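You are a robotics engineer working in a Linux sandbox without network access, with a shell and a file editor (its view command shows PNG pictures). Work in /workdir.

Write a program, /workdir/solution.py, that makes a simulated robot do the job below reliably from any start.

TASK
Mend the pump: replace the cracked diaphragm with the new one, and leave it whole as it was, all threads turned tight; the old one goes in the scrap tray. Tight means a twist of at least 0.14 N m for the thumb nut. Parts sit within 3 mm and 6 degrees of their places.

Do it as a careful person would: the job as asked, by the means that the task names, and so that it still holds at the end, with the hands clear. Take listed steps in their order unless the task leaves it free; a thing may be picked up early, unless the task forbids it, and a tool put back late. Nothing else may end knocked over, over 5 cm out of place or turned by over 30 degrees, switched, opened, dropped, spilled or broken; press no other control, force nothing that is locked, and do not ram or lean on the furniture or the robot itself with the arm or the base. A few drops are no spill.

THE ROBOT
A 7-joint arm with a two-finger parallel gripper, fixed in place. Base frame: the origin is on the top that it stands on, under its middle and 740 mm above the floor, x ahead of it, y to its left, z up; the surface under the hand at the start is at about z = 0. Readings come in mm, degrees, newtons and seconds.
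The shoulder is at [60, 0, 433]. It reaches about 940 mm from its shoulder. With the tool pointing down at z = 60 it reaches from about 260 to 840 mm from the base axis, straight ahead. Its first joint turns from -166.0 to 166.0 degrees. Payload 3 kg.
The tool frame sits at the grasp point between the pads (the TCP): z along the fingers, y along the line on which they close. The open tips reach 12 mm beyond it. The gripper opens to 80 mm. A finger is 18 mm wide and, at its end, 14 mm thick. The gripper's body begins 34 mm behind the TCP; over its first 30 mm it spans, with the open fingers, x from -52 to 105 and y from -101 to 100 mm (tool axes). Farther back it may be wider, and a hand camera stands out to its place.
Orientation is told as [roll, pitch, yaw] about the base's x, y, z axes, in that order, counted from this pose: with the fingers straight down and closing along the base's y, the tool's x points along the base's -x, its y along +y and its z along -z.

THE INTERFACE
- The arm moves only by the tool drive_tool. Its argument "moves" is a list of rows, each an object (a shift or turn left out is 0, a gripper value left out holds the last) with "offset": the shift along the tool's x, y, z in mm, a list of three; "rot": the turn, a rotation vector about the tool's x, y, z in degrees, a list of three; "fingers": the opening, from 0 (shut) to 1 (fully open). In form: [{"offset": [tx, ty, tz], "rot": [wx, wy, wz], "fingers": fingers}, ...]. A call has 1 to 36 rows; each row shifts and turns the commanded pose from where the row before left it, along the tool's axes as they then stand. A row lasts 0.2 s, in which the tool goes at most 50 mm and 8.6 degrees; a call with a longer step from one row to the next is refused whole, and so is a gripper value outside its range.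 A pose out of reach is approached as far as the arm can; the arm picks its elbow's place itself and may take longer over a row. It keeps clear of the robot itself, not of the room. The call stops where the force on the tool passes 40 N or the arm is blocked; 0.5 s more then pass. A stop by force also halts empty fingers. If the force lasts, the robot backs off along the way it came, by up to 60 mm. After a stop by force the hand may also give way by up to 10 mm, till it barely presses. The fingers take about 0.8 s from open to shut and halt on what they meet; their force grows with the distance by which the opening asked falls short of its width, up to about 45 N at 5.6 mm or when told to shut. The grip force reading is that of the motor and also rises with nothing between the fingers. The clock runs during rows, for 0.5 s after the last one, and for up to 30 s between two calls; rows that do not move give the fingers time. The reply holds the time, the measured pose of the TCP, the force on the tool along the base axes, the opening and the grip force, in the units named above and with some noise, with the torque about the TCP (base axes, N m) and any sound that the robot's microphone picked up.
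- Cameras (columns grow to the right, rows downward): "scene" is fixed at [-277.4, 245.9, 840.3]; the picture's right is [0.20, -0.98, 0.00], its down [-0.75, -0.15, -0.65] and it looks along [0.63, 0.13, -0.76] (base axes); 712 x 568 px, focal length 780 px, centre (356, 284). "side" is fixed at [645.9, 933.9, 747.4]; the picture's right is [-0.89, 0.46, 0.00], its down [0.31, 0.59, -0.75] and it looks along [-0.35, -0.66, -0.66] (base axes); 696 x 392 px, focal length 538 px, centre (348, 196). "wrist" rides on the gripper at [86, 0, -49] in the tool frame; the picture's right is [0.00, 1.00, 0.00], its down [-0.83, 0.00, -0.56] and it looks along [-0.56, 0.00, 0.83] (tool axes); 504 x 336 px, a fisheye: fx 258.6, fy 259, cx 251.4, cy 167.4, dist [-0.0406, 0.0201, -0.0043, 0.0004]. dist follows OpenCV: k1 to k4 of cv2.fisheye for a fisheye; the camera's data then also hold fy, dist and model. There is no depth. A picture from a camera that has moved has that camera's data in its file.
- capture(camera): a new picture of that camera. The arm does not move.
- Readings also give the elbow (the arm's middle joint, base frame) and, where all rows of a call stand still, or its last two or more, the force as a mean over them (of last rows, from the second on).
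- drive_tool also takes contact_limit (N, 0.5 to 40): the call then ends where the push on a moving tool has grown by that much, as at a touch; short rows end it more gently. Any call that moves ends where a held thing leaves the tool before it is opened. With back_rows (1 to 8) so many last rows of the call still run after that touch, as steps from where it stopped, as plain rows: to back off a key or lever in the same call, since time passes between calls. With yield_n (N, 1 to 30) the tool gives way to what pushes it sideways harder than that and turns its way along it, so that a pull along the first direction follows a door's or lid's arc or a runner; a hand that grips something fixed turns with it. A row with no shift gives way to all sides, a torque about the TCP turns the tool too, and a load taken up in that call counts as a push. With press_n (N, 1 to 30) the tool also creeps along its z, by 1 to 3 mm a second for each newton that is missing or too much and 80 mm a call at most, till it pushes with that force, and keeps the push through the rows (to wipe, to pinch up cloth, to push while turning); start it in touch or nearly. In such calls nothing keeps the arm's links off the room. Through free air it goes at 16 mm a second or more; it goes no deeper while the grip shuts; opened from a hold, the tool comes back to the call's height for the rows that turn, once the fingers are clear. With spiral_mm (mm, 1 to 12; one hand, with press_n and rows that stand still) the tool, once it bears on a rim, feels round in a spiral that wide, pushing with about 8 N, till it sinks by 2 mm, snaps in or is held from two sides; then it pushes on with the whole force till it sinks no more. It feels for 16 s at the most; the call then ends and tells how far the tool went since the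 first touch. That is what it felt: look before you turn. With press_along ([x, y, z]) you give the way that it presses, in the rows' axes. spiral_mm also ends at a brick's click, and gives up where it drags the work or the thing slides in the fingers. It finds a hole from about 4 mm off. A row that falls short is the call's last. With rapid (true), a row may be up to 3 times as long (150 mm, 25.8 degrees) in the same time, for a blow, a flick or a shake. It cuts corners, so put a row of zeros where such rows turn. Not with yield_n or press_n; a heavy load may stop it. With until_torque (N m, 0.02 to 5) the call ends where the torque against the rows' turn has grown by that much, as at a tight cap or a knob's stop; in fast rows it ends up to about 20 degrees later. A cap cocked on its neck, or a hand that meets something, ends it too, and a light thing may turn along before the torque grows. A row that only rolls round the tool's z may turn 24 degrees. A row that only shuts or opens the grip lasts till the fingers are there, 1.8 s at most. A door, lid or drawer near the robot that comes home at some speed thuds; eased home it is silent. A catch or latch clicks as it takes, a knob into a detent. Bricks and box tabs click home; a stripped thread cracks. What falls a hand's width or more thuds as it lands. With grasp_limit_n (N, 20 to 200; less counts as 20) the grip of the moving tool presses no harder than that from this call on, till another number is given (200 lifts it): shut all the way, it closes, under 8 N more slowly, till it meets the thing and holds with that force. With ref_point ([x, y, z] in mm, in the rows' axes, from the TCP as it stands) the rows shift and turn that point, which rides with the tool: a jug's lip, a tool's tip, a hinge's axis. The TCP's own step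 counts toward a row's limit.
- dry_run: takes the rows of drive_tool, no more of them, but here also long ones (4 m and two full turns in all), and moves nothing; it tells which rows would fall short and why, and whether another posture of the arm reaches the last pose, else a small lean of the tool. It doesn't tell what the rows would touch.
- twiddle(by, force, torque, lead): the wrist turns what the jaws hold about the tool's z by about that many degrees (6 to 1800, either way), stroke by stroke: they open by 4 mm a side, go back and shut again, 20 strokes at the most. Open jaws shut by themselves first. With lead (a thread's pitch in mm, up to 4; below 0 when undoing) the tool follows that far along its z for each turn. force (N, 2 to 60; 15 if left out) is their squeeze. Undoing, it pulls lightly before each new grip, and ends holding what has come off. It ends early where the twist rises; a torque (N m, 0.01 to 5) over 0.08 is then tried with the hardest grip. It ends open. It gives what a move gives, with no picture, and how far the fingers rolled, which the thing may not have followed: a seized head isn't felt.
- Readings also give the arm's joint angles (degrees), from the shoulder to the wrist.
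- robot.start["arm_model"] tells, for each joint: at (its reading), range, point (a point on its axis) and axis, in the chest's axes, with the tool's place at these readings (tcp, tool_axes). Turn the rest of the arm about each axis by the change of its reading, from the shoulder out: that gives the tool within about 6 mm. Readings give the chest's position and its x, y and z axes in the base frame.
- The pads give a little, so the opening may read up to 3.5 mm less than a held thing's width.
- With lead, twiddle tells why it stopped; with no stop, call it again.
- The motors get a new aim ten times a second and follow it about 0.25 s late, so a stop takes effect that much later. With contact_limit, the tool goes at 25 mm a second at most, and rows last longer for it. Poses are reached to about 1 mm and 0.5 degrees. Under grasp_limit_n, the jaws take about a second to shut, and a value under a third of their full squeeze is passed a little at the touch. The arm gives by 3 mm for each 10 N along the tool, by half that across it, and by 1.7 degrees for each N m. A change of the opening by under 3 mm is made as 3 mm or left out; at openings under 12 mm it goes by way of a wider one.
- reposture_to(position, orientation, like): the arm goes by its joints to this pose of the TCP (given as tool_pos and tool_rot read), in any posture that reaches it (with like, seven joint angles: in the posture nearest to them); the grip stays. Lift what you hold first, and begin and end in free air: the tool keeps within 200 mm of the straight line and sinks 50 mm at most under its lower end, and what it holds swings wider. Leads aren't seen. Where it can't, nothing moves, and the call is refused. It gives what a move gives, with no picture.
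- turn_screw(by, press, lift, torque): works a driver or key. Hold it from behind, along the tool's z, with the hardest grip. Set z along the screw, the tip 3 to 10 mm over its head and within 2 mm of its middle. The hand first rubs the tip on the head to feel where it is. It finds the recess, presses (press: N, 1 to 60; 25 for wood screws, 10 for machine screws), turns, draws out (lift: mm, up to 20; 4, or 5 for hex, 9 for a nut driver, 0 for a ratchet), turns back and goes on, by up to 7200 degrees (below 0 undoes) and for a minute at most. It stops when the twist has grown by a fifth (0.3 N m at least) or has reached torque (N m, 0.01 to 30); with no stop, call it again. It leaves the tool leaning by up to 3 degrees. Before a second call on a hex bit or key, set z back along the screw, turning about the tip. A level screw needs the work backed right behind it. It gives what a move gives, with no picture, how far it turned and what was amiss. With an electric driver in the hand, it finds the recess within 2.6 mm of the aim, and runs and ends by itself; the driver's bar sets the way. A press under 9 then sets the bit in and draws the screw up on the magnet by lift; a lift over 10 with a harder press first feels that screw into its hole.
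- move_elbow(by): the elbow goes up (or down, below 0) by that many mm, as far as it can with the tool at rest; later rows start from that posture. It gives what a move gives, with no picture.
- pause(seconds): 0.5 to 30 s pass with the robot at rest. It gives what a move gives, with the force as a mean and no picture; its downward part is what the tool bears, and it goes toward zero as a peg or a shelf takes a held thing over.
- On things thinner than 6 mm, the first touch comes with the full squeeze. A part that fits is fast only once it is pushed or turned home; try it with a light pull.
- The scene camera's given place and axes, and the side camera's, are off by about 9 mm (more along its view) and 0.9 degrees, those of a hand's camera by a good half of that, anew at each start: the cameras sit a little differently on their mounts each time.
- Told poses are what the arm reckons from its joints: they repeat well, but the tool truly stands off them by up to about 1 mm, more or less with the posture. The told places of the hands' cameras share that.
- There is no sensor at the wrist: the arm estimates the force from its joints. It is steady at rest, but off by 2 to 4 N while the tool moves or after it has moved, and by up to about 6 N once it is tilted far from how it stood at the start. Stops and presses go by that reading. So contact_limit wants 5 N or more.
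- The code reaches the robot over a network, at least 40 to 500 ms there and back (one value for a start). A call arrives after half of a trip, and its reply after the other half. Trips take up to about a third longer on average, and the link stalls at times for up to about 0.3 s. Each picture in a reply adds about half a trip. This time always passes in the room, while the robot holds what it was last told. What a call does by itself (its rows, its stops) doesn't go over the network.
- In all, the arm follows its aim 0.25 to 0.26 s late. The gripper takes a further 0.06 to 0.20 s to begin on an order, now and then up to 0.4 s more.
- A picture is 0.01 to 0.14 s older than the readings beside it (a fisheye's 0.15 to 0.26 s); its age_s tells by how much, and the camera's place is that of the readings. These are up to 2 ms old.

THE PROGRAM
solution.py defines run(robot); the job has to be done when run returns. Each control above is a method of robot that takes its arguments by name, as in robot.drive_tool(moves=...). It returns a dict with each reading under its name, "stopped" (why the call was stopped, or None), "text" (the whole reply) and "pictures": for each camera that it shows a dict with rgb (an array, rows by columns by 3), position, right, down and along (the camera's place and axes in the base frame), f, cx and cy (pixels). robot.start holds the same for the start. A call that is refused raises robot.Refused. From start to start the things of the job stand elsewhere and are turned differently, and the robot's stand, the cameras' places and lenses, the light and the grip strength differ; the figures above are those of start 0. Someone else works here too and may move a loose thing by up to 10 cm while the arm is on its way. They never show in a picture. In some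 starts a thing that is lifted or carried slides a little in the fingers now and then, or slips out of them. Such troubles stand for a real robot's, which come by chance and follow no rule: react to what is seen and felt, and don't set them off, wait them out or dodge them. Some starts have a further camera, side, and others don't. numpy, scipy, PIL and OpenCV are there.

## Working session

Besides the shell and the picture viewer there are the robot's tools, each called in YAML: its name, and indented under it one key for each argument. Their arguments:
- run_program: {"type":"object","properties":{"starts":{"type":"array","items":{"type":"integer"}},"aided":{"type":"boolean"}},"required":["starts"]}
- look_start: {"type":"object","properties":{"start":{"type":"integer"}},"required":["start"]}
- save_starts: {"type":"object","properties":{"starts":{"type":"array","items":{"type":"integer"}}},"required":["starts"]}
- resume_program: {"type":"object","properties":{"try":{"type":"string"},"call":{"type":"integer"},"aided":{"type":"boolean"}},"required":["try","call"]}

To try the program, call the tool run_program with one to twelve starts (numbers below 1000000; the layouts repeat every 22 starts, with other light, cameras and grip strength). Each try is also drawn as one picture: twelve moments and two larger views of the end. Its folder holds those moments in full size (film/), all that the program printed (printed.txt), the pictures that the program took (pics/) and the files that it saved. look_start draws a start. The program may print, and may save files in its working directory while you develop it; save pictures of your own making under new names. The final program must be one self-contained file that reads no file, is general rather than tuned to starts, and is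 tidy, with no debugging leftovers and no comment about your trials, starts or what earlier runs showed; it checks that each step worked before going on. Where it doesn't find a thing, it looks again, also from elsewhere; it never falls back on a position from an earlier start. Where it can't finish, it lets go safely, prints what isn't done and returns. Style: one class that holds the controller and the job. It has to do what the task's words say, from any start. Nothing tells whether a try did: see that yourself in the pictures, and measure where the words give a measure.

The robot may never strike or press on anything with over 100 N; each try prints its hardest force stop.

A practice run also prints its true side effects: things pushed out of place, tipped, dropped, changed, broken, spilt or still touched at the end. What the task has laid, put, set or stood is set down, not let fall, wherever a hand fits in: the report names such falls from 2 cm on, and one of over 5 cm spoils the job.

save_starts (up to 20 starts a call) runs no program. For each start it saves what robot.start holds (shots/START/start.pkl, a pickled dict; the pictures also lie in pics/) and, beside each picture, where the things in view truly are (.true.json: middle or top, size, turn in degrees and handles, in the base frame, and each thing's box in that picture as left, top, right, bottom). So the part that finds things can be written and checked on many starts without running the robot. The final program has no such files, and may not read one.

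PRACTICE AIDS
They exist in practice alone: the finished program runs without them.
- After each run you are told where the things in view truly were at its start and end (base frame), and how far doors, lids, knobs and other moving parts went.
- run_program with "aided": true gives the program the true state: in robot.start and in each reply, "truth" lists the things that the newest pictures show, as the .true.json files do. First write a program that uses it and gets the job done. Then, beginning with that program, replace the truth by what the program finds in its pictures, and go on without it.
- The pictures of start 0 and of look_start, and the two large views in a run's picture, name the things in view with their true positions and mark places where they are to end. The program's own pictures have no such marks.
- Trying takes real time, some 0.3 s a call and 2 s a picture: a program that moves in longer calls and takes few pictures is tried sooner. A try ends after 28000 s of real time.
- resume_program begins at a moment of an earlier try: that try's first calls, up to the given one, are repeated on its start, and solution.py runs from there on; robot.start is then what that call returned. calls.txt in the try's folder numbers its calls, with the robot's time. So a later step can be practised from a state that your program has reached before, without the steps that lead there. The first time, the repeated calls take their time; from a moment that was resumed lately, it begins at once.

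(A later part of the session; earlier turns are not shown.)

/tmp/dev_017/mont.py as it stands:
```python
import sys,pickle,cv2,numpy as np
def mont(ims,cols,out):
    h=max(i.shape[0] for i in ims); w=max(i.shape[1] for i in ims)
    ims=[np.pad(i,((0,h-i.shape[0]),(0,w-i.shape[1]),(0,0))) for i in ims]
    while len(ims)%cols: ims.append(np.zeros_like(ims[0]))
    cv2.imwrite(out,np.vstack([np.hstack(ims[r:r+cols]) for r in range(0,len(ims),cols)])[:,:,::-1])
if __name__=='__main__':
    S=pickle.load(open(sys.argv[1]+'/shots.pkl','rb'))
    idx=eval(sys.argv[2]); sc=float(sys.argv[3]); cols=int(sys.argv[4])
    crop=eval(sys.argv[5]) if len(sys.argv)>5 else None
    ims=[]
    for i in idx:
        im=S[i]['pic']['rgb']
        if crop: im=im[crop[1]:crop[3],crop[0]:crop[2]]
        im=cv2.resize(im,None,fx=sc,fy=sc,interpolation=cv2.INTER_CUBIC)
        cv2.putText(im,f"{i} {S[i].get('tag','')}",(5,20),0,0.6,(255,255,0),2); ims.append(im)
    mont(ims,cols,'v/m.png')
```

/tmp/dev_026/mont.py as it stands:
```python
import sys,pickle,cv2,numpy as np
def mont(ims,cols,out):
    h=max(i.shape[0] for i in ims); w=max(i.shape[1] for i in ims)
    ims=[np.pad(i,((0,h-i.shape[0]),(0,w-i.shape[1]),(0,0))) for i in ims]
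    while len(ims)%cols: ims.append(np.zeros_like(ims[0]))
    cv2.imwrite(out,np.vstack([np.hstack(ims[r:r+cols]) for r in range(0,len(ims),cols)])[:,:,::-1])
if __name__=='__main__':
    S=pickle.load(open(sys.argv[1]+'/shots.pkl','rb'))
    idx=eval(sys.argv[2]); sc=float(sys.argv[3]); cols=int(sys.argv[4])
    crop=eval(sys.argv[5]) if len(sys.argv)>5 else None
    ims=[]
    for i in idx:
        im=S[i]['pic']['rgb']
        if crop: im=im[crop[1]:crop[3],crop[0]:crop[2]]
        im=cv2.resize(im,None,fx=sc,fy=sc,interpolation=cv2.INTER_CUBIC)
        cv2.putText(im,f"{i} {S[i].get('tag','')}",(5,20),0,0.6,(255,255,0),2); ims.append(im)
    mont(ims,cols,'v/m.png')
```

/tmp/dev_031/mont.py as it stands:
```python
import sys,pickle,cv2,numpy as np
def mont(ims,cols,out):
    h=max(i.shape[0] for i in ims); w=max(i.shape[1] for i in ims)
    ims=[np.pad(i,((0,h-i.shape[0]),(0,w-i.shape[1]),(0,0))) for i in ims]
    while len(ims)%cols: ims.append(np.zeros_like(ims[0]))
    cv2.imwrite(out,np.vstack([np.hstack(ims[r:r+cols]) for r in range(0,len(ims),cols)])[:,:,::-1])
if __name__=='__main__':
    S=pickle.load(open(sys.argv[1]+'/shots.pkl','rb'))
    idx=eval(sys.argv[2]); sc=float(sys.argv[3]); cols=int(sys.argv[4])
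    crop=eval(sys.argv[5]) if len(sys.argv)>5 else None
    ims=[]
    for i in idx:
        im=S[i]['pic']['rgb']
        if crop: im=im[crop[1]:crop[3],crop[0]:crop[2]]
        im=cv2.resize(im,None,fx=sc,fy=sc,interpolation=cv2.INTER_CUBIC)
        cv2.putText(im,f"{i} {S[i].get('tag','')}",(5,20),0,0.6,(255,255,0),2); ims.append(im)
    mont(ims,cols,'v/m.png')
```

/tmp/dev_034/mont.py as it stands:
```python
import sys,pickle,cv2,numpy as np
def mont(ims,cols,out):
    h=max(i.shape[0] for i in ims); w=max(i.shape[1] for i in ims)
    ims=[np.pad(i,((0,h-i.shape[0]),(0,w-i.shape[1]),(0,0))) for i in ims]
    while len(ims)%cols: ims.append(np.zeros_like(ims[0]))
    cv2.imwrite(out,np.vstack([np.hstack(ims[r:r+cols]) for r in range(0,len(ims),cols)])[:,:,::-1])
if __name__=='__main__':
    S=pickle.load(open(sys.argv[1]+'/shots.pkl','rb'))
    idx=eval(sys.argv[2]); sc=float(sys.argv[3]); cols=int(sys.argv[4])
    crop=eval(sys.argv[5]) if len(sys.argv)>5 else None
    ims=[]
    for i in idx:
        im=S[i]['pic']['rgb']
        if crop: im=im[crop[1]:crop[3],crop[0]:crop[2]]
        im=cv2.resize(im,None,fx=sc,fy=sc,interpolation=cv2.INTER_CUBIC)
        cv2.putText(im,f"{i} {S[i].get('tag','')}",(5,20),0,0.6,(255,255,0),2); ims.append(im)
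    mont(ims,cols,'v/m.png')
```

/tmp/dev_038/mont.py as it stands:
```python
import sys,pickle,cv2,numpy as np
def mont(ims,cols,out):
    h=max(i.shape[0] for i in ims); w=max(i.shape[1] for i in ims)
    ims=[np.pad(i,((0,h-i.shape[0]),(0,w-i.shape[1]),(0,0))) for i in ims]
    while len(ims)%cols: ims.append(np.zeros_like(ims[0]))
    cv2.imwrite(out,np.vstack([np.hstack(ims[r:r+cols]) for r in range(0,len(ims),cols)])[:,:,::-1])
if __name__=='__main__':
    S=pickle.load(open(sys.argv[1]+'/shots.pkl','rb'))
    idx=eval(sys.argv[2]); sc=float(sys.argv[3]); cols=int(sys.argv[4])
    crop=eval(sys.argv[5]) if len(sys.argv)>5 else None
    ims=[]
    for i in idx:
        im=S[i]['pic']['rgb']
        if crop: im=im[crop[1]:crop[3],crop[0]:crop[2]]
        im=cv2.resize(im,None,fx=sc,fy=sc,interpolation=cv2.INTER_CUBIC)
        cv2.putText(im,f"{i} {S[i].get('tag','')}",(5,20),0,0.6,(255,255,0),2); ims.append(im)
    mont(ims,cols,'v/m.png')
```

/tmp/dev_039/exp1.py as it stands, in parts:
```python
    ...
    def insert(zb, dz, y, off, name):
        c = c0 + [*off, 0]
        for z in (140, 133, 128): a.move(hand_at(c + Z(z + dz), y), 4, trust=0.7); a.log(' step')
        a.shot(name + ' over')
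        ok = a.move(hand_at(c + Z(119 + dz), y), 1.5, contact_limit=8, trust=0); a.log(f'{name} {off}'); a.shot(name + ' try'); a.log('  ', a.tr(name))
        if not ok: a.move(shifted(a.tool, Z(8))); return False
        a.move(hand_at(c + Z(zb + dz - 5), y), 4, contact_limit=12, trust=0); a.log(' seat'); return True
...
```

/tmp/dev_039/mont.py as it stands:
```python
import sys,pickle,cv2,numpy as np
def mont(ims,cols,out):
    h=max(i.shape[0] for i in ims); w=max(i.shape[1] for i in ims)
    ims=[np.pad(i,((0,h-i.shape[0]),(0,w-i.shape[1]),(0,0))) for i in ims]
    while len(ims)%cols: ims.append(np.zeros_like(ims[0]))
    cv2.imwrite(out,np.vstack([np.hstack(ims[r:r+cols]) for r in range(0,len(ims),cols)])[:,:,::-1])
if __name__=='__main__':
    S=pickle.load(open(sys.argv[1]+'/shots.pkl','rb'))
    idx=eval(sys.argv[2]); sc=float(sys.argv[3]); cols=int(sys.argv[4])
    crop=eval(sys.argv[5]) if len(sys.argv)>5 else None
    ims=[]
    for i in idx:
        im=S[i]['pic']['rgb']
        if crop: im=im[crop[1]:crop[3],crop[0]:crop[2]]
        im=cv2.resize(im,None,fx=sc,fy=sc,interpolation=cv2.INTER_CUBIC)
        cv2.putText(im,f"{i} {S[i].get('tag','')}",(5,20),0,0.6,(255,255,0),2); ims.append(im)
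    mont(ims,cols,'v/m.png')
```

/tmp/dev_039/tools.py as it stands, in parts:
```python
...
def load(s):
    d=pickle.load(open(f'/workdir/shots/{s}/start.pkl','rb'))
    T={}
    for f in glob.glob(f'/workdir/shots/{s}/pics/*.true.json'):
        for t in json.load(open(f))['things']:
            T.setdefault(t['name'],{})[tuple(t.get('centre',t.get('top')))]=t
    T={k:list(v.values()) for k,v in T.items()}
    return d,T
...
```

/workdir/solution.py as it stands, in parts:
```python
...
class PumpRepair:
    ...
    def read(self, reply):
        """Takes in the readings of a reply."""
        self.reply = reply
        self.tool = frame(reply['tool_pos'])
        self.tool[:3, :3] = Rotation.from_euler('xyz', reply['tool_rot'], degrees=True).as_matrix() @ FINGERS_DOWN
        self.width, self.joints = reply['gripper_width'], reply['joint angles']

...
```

```bash
cd /workdir && python3 - <<'E'
import cv2,glob,json,sys,numpy as np
sys.path.insert(0,'dev')
from mont import mont
ims=[]
for n in (390,392,399,404,407,410,413,415,423,425,429,434,437,439,446,448):
    im=cv2.imread(f'runs/039_start224/pics/{n}_wrist.png')[:,:,::-1].copy(); j=json.load(open(f'runs/039_start224/pics/{n}_wrist.json'))
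    im=cv2.resize(im,None,fx=.75,fy=.75,interpolation=cv2.INTER_AREA)
    cv2.putText(im,f"{n} {np.round(j['position']).astype(int).tolist()}",(5,16),0,0.5,(255,255,0),1); ims.append(im)
mont(ims,4,'v/m.png')
E
sed -n '385,450p' runs/039_start224/calls.txt | tr '\n' ';'
```

```text
385 772.3 s capture;386 773.2 s dry_run;387 779.5 s drive_tool;388 779.7 s capture;389 781.5 s drive_tool;390 781.7 s capture;391 783.1 s drive_tool;392 784.9 s drive_tool;393 786.0 s drive_tool;394 787.3 s drive_tool;395 789.0 s drive_tool;396 791.1 s drive_tool;397 791.3 s capture;398 793.1 s drive_tool;399 793.3 s capture;400 795.0 s dry_run;401 796.4 s drive_tool;402 798.3 s drive_tool;403 798.5 s capture;404 800.0 s drive_tool;405 801.9 s drive_tool;406 803.0 s drive_tool;407 804.2 s drive_tool;408 808.7 s drive_tool;409 808.9 s capture;410 810.4 s drive_tool;411 811.7 s drive_tool;412 814.0 s drive_tool;413 816.7 s drive_tool;414 817.6 s drive_tool;415 819.0 s drive_tool;416 820.0 s drive_tool;417 823.5 s drive_tool;418 824.6 s drive_tool;419 830.3 s drive_tool;420 835.8 s drive_tool;421 841.5 s drive_tool;422 847.2 s drive_tool;423 852.7 s drive_tool;424 858.2 s drive_tool;425 864.2 s drive_tool;426 869.9 s drive_tool;427 875.4 s drive_tool;428 881.5 s drive_tool;429 882.6 s drive_tool;430 883.5 s drive_tool;431 885.2 s drive_tool;432 886.9 s drive_tool;433 888.0 s drive_tool;434 888.9 s drive_tool;435 889.8 s drive_tool;436 890.8 s drive_tool;437 891.8 s drive_tool;438 892.7 s drive_tool;439 893.6 s drive_tool;440 894.5 s drive_tool;441 895.5 s drive_tool;442 896.4 s drive_tool;443 897.3 s drive_tool;444 898.2 s drive_tool;445 899.1 s drive_tool;446 900.0 s drive_tool;447 900.9 s drive_tool;448 901.8 s drive_tool;449 902.7 s drive_tool;450 903.6 s drive_tool;
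```

View /workdir/v/m.png

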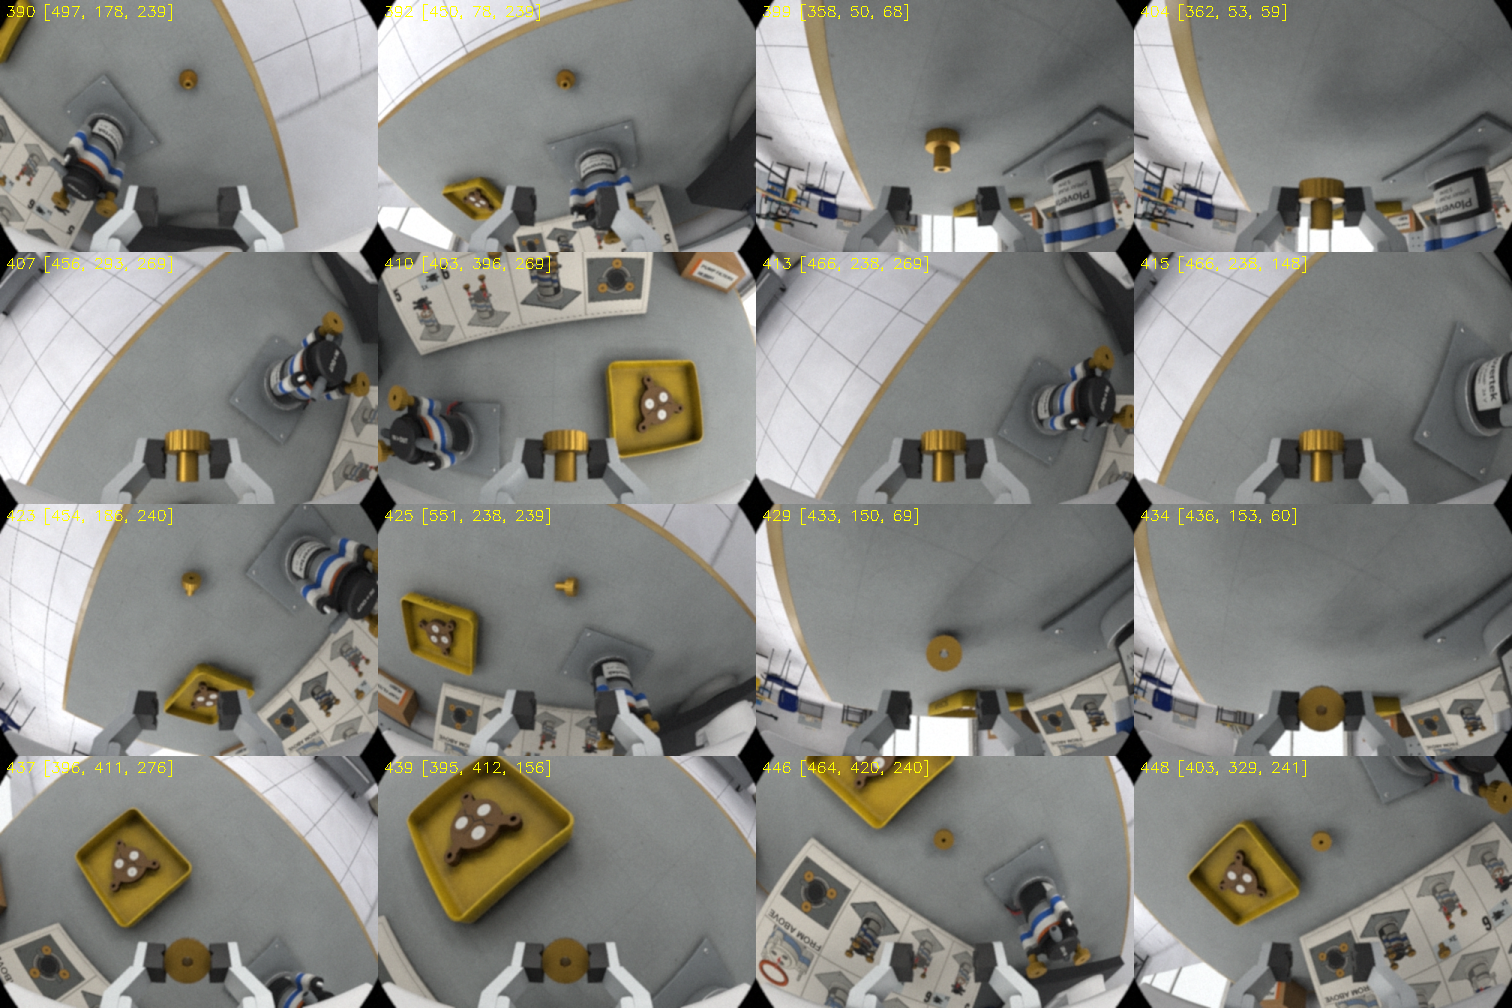

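```bash
cd /workdir && md5sum solution.py /tmp/solution_039.py && wc -l solution.py && python3 -c "import ast;ast.parse(open('solution.py').read());print('ok')" && grep -n "open(\|np.load\|imread\|imwrite\|truth" solution.py | head; ls; ls tries 2>/dev/null | tail
```

```text
b21413848aa215687d260309b9173619  solution.py
b21413848aa215687d260309b9173619  /tmp/solution_039.py
1701 solution.py
ok
dev
pics
runs
shots
solution.py
start0
v
```

run_program:
  starts: [231,232,233,234,235,236,237,238,239,240,241]

```text
start 231: the program ran to its end; ended at 694 s after 354 calls; force stops 0; side effects: dp nut1 on the floor; picture: runs/040_start231/film.png
truly, at the start (base frame, mm): new diaphragm middle [506.0, 488.0, 6.0], turned 116.0 degrees; valve plate middle [477.0, 301.0, 100.0], turned -135.0 degrees; seal ring middle [470.0, 307.0, 107.0], turned -135.0 degrees; pump head middle [477.0, 301.0, 121.0], turned -135.0 degrees; thumb nut middle [499.0, 279.0, 131.0], turned -135.0 degrees; thumb nut middle [481.0, 346.0, 131.0], turned -135.0 degrees; thumb nut middle [432.0, 297.0, 131.0], turned -135.0 degrees; cracked diaphragm middle [477.0, 301.0, 86.0], turned -135.0 degrees; scrap top [293.0, 60.0, 4.0], turned -132.0 degrees
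truly, at the end (base frame, mm): new diaphragm middle [462.0, 305.0, 86.0], turned 105.0 degrees; valve plate middle [477.0, 300.0, 100.0], turned -135.0 degrees; pump head middle [477.0, 301.0, 121.0], turned -135.0 degrees; thumb nut middle [499.0, 279.0, 130.0], turned -135.0 degrees; thumb nut middle [575.0, -107.0, -730.0], turned -23.0 degrees; thumb nut middle [416.0, 465.0, 13.0], turned -35.0 degrees; cracked diaphragm middle [309.0, 59.0, 10.0], turned 150.0 degrees; scrap top [293.0, 60.0, 4.0], turned -132.0 degrees; leaflet middle [715.0, 140.0, 133.0], turned -118.0 degrees
The thumb nut slipped from the fingers.
The thumb nut slipped from the fingers.
Stopped: the thumb nut lies where the hand cannot take it. Not done: turn the thumb nuts tight.

start 232: the program ran to its end; ended at 940 s after 553 calls; force stops 0; side effects: none; picture: runs/040_start232/film.png
truly, at the start (base frame, mm): new diaphragm middle [486.0, 484.0, 6.0], turned -9.0 degrees; valve plate middle [406.0, 371.0, 100.0], turned -135.0 degrees; seal ring middle [400.0, 378.0, 107.0], turned -135.0 degrees; pump head middle [406.0, 371.0, 121.0], turned -135.0 degrees; thumb nut middle [428.0, 350.0, 131.0], turned -135.0 degrees; thumb nut middle [410.0, 417.0, 131.0], turned -135.0 degrees; thumb nut middle [361.0, 368.0, 131.0], turned -135.0 degrees; cracked diaphragm middle [406.0, 371.0, 86.0], turned -135.0 degrees; scrap top [223.0, 131.0, 4.0], turned -132.0 degrees; leaflet middle [641.0, 293.0, 133.0], turned -151.0 degrees; scrap tray middle [223.0, 131.0, 14.0], turned -132.0 degrees; filter carton middle [311.0, -248.0, 45.0], turned -139.0 degrees
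truly, at the end (base frame, mm): new diaphragm middle [390.0, 376.0, 86.0], turned 105.0 degrees; valve plate middle [407.0, 371.0, 100.0], turned -135.0 degrees; pump head middle [406.0, 371.0, 120.0], turned -135.0 degrees; thumb nut middle [428.0, 350.0, 130.0], turned 57.0 degrees; thumb nut middle [410.0, 417.0, 130.0], turned 58.0 degrees; thumb nut middle [361.0, 368.0, 130.0], turned 84.0 degrees; cracked diaphragm middle [237.0, 146.0, 10.0], turned 146.0 degrees; scrap top [223.0, 131.0, 4.0], turned -132.0 degrees; leaflet middle [641.0, 293.0, 133.0], turned -151.0 degrees; scrap tray middle [223.0, 131.0, 14.0], turned -132.0 degrees
The thumb nut slipped from the fingers.
The pump is mended.

start 233: the program ran to its end; ended at 887 s after 502 calls; force stops 0; side effects: none; picture: runs/040_start233/film.png
truly, at the start (base frame, mm): new diaphragm middle [269.0, 242.0, 6.0], turned -87.0 degrees; valve plate middle [336.0, 371.0, 100.0], turned 45.0 degrees; seal ring middle [343.0, 364.0, 107.0], turned 45.0 degrees; pump head middle [336.0, 371.0, 121.0], turned 45.0 degrees; thumb nut middle [315.0, 392.0, 131.0], turned 45.0 degrees; thumb nut middle [333.0, 326.0, 131.0], turned 45.0 degrees; thumb nut middle [382.0, 375.0, 131.0], turned 45.0 degrees; cracked diaphragm middle [336.0, 371.0, 86.0], turned 45.0 degrees; scrap top [520.0, 612.0, 4.0], turned 48.0 degrees; leaflet middle [203.0, 684.0, 133.0], turned 42.0 degrees
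truly, at the end (base frame, mm): new diaphragm middle [353.0, 367.0, 86.0], turned -75.0 degrees; valve plate middle [336.0, 371.0, 100.0], turned 46.0 degrees; seal ring middle [344.0, 364.0, 106.0], turned 46.0 degrees; pump head middle [337.0, 371.0, 120.0], turned 45.0 degrees; thumb nut middle [315.0, 392.0, 130.0], turned -135.0 degrees; thumb nut middle [333.0, 326.0, 130.0], turned -108.0 degrees; thumb nut middle [382.0, 375.0, 130.0], turned -107.0 degrees; cracked diaphragm middle [512.0, 615.0, 10.0], turned 68.0 degrees; scrap top [520.0, 612.0, 4.0], turned 48.0 degrees; leaflet middle [203.0, 684.0, 133.0], turned 42.0 degrees; scrap tray middle [520.0, 612.0, 14.0], turned 48.0 degrees
The pump is mended.

start 234: the program ran to its end; ended at 927 s after 502 calls; force stops 0; side effects: none; picture: runs/040_start234/film.png
truly, at the start (base frame, mm): new diaphragm middle [517.0, 205.0, 6.0], turned 17.0 degrees; valve plate middle [477.0, 301.0, 100.0], turned -135.0 degrees; seal ring middle [470.0, 308.0, 107.0], turned -135.0 degrees; pump head middle [477.0, 301.0, 121.0], turned -135.0 degrees; thumb nut middle [499.0, 279.0, 131.0], turned -135.0 degrees; thumb nut middle [481.0, 346.0, 131.0], turned -135.0 degrees; thumb nut middle [432.0, 297.0, 131.0], turned -135.0 degrees; cracked diaphragm middle [477.0, 301.0, 86.0], turned -135.0 degrees; scrap top [293.0, 60.0, 4.0], turned -132.0 degrees; filter carton middle [382.0, -318.0, 45.0], turned -139.0 degrees; leaflet middle [633.0, 45.0, 133.0], turned -138.0 degrees; scrap tray middle [293.0, 60.0, 14.0], turned -132.0 degrees
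truly, at the end (base frame, mm): new diaphragm middle [473.0, 317.0, 86.0], turned -15.0 degrees; valve plate middle [477.0, 301.0, 100.0], turned -134.0 degrees; pump head middle [477.0, 302.0, 120.0], turned -135.0 degrees; thumb nut middle [499.0, 279.0, 130.0], turned 59.0 degrees; thumb nut middle [481.0, 346.0, 130.0], turned 87.0 degrees; thumb nut middle [432.0, 297.0, 130.0], turned 88.0 degrees; cracked diaphragm middle [309.0, 60.0, 10.0], turned 150.0 degrees; scrap top [293.0, 60.0, 4.0], turned -132.0 degrees; leaflet middle [633.0, 45.0, 133.0], turned -138.0 degrees; scrap tray middle [293.0, 60.0, 14.0], turned -132.0 degrees
The pump is mended.

start 235: the program ran to its end; ended at 1024 s after 573 calls; force stops 0; side effects: none; picture: runs/040_start235/film.png
truly, at the start (base frame, mm): new diaphragm middle [663.0, 486.0, 6.0], turned 79.0 degrees; valve plate middle [477.0, 301.0, 100.0], turned -135.0 degrees; seal ring middle [470.0, 308.0, 107.0], turned -135.0 degrees; pump head middle [477.0, 301.0, 121.0], turned -135.0 degrees; thumb nut middle [499.0, 279.0, 131.0], turned -135.0 degrees; thumb nut middle [481.0, 346.0, 131.0], turned -135.0 degrees; thumb nut middle [432.0, 297.0, 131.0], turned -135.0 degrees; cracked diaphragm middle [477.0, 301.0, 86.0], turned -135.0 degrees; scrap top [293.0, 60.0, 4.0], turned -132.0 degrees; leaflet middle [697.0, 116.0, 133.0], turned -124.0 degrees; filter carton middle [382.0, -318.0, 45.0], turned -139.0 degrees
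truly, at the end (base frame, mm): new diaphragm middle [461.0, 305.0, 86.0], turned 105.0 degrees; valve plate middle [478.0, 300.0, 100.0], turned -135.0 degrees; seal ring middle [470.0, 308.0, 106.0], turned -153.0 degrees; pump head middle [477.0, 301.0, 120.0], turned -135.0 degrees; thumb nut middle [499.0, 279.0, 130.0], turned 26.0 degrees; thumb nut middle [481.0, 346.0, 130.0], turned 86.0 degrees; thumb nut middle [432.0, 297.0, 130.0], turned 76.0 degrees; cracked diaphragm middle [308.0, 60.0, 10.0], turned 151.0 degrees; scrap top [293.0, 60.0, 4.0], turned -132.0 degrees; leaflet middle [697.0, 116.0, 133.0], turned -124.0 degrees; scrap tray middle [293.0, 60.0, 14.0], turned -132.0 degrees
The valve plate slipped from the fingers.
The pump is mended.

start 236: the program ran to its end; ended at 1059 s after 506 calls; force stops 0; side effects: none; picture: runs/040_start236/film.png
truly, at the start (base frame, mm): new diaphragm middle [295.0, -125.0, 6.0], turned 108.0 degrees; valve plate middle [450.0, -75.0, 100.0], turned 0.0 degrees; seal ring middle [450.0, -85.0, 107.0], turned 0.0 degrees; pump head middle [450.0, -75.0, 121.0], turned 0.0 degrees; thumb nut middle [450.0, -45.0, 131.0], turned 0.0 degrees; thumb nut middle [415.0, -105.0, 131.0], turned 0.0 degrees; thumb nut middle [485.0, -105.0, 131.0], turned 0.0 degrees; cracked diaphragm middle [450.0, -75.0, 86.0], turned 0.0 degrees; scrap top [750.0, -35.0, 4.0], turned 3.0 degrees; leaflet middle [458.0, 230.0, 133.0], turned -2.0 degrees
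truly, at the end (base frame, mm): new diaphragm middle [441.0, -90.0, 86.0], turned 120.0 degrees; valve plate middle [450.0, -76.0, 100.0], turned 0.0 degrees; pump head middle [450.0, -76.0, 120.0], turned 0.0 degrees; thumb nut middle [450.0, -45.0, 130.0], turned -166.0 degrees; thumb nut middle [415.0, -105.0, 130.0], turned -136.0 degrees; thumb nut middle [485.0, -105.0, 130.0], turned -147.0 degrees; cracked diaphragm middle [748.0, -25.0, 10.0], turned 12.0 degrees; scrap top [750.0, -35.0, 4.0], turned 3.0 degrees; leaflet middle [458.0, 230.0, 133.0], turned -2.0 degrees; scrap tray middle [750.0, -35.0, 14.0], turned 3.0 degrees
The pump is mended.

start 237: the program ran to its end; ended at 957 s after 570 calls; force stops 0; side effects: none; picture: runs/040_start237/film.png
truly, at the start (base frame, mm): new diaphragm middle [454.0, 484.0, 6.0], turned 134.0 degrees; valve plate middle [406.0, 371.0, 100.0], turned -135.0 degrees; pump head middle [406.0, 371.0, 121.0], turned -135.0 degrees; thumb nut middle [428.0, 350.0, 131.0], turned -135.0 degrees; thumb nut middle [410.0, 417.0, 131.0], turned -135.0 degrees; thumb nut middle [361.0, 368.0, 131.0], turned -135.0 degrees; cracked diaphragm middle [406.0, 371.0, 86.0], turned -135.0 degrees; scrap top [223.0, 131.0, 4.0], turned -132.0 degrees; leaflet middle [612.0, 201.0, 133.0], turned -126.0 degrees
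truly, at the end (base frame, mm): new diaphragm middle [390.0, 375.0, 86.0], turned 105.0 degrees; valve plate middle [407.0, 371.0, 100.0], turned -134.0 degrees; pump head middle [406.0, 372.0, 120.0], turned -135.0 degrees; thumb nut middle [428.0, 350.0, 130.0], turned 66.0 degrees; thumb nut middle [410.0, 417.0, 130.0], turned 76.0 degrees; thumb nut middle [361.0, 368.0, 130.0], turned -143.0 degrees; cracked diaphragm middle [232.0, 124.0, 10.0], turned -127.0 degrees; scrap top [223.0, 131.0, 4.0], turned -132.0 degrees; leaflet middle [612.0, 201.0, 133.0], turned -126.0 degrees; scrap tray middle [223.0, 131.0, 14.0], turned -132.0 degrees
The pump is mended.

start 238: the program ran to its end; ended at 899 s after 502 calls; force stops 0; side effects: none; picture: runs/040_start238/film.png
truly, at the start (base frame, mm): new diaphragm middle [362.0, 259.0, 6.0], turned 116.0 degrees; valve plate middle [230.0, 336.0, 100.0], turned 45.0 degrees; seal ring middle [237.0, 329.0, 107.0], turned 45.0 degrees; pump head middle [230.0, 336.0, 121.0], turned 45.0 degrees; thumb nut middle [209.0, 357.0, 131.0], turned 45.0 degrees; thumb nut middle [226.0, 290.0, 131.0], turned 45.0 degrees; thumb nut middle [275.0, 339.0, 131.0], turned 45.0 degrees; cracked diaphragm middle [230.0, 336.0, 86.0], turned 45.0 degrees; scrap top [414.0, 576.0, 4.0], turned 48.0 degrees; leaflet middle [62.0, 575.0, 133.0], turned 54.0 degrees
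truly, at the end (base frame, mm): new diaphragm middle [235.0, 319.0, 86.0], turned 165.0 degrees; valve plate middle [231.0, 335.0, 100.0], turned 45.0 degrees; seal ring middle [238.0, 328.0, 106.0], turned 45.0 degrees; pump head middle [231.0, 335.0, 120.0], turned 45.0 degrees; thumb nut middle [209.0, 357.0, 130.0], turned -118.0 degrees; thumb nut middle [226.0, 290.0, 130.0], turned -98.0 degrees; thumb nut middle [275.0, 339.0, 130.0], turned -105.0 degrees; cracked diaphragm middle [403.0, 579.0, 10.0], turned 73.0 degrees; scrap top [414.0, 576.0, 4.0], turned 48.0 degrees; leaflet middle [62.0, 575.0, 133.0], turned 54.0 degrees; scrap tray middle [414.0, 576.0, 14.0], turned 48.0 degrees
The pump is mended.

start 239: the program ran to its end; ended at 1153 s after 540 calls; force stops 0; side effects: none; picture: runs/040_start239/film.png
truly, at the start (base frame, mm): new diaphragm middle [301.0, 222.0, 6.0], turned 71.0 degrees; valve plate middle [350.0, 125.0, 100.0], turned 0.0 degrees; pump head middle [350.0, 125.0, 121.0], turned 0.0 degrees; thumb nut middle [350.0, 155.0, 131.0], turned 0.0 degrees; thumb nut middle [315.0, 95.0, 131.0], turned 0.0 degrees; thumb nut middle [385.0, 95.0, 131.0], turned 0.0 degrees; cracked diaphragm middle [350.0, 125.0, 86.0], turned 0.0 degrees; scrap top [650.0, 165.0, 4.0], turned 3.0 degrees
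truly, at the end (base frame, mm): new diaphragm middle [350.0, 125.0, 86.0], turned 0.0 degrees; valve plate middle [350.0, 124.0, 100.0], turned 0.0 degrees; seal ring middle [350.0, 114.0, 106.0], turned 0.0 degrees; pump head middle [349.0, 125.0, 120.0], turned 0.0 degrees; thumb nut middle [350.0, 155.0, 130.0], turned -172.0 degrees; thumb nut middle [315.0, 95.0, 130.0], turned -131.0 degrees; thumb nut middle [385.0, 95.0, 130.0], turned -138.0 degrees; cracked diaphragm middle [645.0, 173.0, 10.0], turned 31.0 degrees; scrap top [650.0, 165.0, 4.0], turned 3.0 degrees; leaflet middle [340.0, 441.0, 133.0], turned 5.0 degrees; scrap tray middle [650.0, 165.0, 14.0], turned 3.0 degrees
The pump is mended.

start 240: the program ran to its end; ended at 45 s after 52 calls; force stops 0; side effects: none; picture: runs/040_start240/film.png
truly, at the start (base frame, mm): new diaphragm middle [12.0, 347.0, 6.0], turned 13.0 degrees; valve plate middle [75.0, 500.0, 100.0], turned 90.0 degrees; pump head middle [75.0, 500.0, 121.0], turned 90.0 degrees; thumb nut middle [45.0, 500.0, 131.0], turned 90.0 degrees; thumb nut middle [105.0, 465.0, 131.0], turned 90.0 degrees; thumb nut middle [105.0, 535.0, 131.0], turned 90.0 degrees; cracked diaphragm middle [75.0, 500.0, 86.0], turned 90.0 degrees; scrap top [35.0, 800.0, 4.0], turned 93.0 degrees; leaflet middle [-222.0, 478.0, 133.0], turned 97.0 degrees
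truly, at the end (base frame, mm): new diaphragm middle [12.0, 347.0, 6.0], turned 13.0 degrees; valve plate middle [75.0, 500.0, 100.0], turned 90.0 degrees; pump head middle [75.0, 500.0, 121.0], turned 90.0 degrees; thumb nut middle [45.0, 500.0, 131.0], turned 90.0 degrees; thumb nut middle [105.0, 465.0, 131.0], turned 90.0 degrees; thumb nut middle [105.0, 535.0, 131.0], turned 90.0 degrees; cracked diaphragm middle [75.0, 500.0, 86.0], turned 90.0 degrees; scrap top [35.0, 800.0, 4.0], turned 93.0 degrees; leaflet middle [-222.0, 478.0, 133.0], turned 97.0 degrees
Stopped: the fingers do not get round a thumb nut. Not done: take the pump apart; lay the cracked diaphragm in the scrap tray; fit the new diaphragm, the valve plate and the head; turn the thumb nuts tight.

start 241: the program ran to its end; ended at 875 s after 500 calls; force stops 0; side effects: none; picture: runs/040_start241/film.png
truly, at the start (base frame, mm): new diaphragm middle [313.0, 432.0, 6.0], turned -94.0 degrees; valve plate middle [230.0, 336.0, 100.0], turned 45.0 degrees; seal ring middle [237.0, 329.0, 107.0], turned 45.0 degrees; pump head middle [230.0, 336.0, 121.0], turned 45.0 degrees; thumb nut middle [209.0, 357.0, 131.0], turned 45.0 degrees; thumb nut middle [226.0, 290.0, 131.0], turned 45.0 degrees; thumb nut middle [275.0, 339.0, 131.0], turned 45.0 degrees; cracked diaphragm middle [230.0, 336.0, 86.0], turned 45.0 degrees; scrap top [414.0, 576.0, 4.0], turned 48.0 degrees; leaflet middle [85.0, 644.0, 133.0], turned 41.0 degrees
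truly, at the end (base frame, mm): new diaphragm middle [246.0, 332.0, 86.0], turned -75.0 degrees; valve plate middle [230.0, 335.0, 100.0], turned 45.0 degrees; seal ring middle [237.0, 329.0, 106.0], turned 45.0 degrees; pump head middle [230.0, 335.0, 120.0], turned 45.0 degrees; thumb nut middle [209.0, 357.0, 130.0], turned -127.0 degrees; thumb nut middle [226.0, 290.0, 130.0], turned -101.0 degrees; thumb nut middle [275.0, 339.0, 130.0], turned -94.0 degrees; cracked diaphragm middle [404.0, 580.0, 10.0], turned 73.0 degrees; scrap top [414.0, 576.0, 4.0], turned 48.0 degrees; leaflet middle [85.0, 644.0, 133.0], turned 41.0 degrees; scrap tray middle [414.0, 576.0, 14.0], turned 48.0 degrees
The pump is mended.
```

```bash
cd /workdir && cat runs/040_start240/printed.txt; cat runs/040_start240/calls.txt | cut -c1-260; ls runs/040_start240 runs/040_start240/pics | head -80
```

```text
Stopped: the fingers do not get round a thumb nut. Not done: take the pump apart; lay the cracked diaphragm in the scrap tray; fit the new diaphragm, the valve plate and the head; turn the thumb nuts tight.
1 5.0 s drive_tool
2 6.2 s drive_tool
3 7.2 s drive_tool
4 8.5 s drive_tool
5 8.5 s capture
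6 10.4 s drive_tool
7 10.4 s capture
8 12.3 s drive_tool
9 12.4 s capture
10 14.7 s drive_tool
11 15.4 s drive_tool
12 16.4 s drive_tool
13 17.2 s drive_tool
14 17.2 s capture
15 18.1 s drive_tool
16 18.8 s drive_tool
17 19.9 s drive_tool
18 20.7 s drive_tool
19 20.8 s capture
20 21.6 s drive_tool
21 22.4 s drive_tool
22 23.3 s drive_tool
23 24.1 s drive_tool
24 24.2 s capture
25 31.6 s drive_tool
26 32.4 s drive_tool
27 33.1 s drive_tool
28 33.9 s drive_tool
29 34.7 s drive_tool
30 35.5 s drive_tool
31 36.3 s drive_tool
32 37.1 s drive_tool
33 37.8 s drive_tool
34 38.6 s drive_tool
35 39.4 s drive_tool
36 40.2 s drive_tool
37 41.0 s drive_tool
38 41.7 s drive_tool
39 42.5 s drive_tool
40 43.3 s drive_tool
41 44.3 s drive_tool
42 45.3 s drive_tool
runs/040_start240:
calls.txt
film
film.png
pics
printed.txt
solution.py

runs/040_start240/pics:
000_scene.json
000_scene.png
000_side.json
000_side.png
000_wrist.json
000_wrist.png
007_wrist.json
007_wrist.png
009_wrist.json
009_wrist.png
012_wrist.json
012_wrist.png
018_wrist.json
018_wrist.png
025_wrist.json
025_wrist.png
032_wrist.json
032_wrist.png
```

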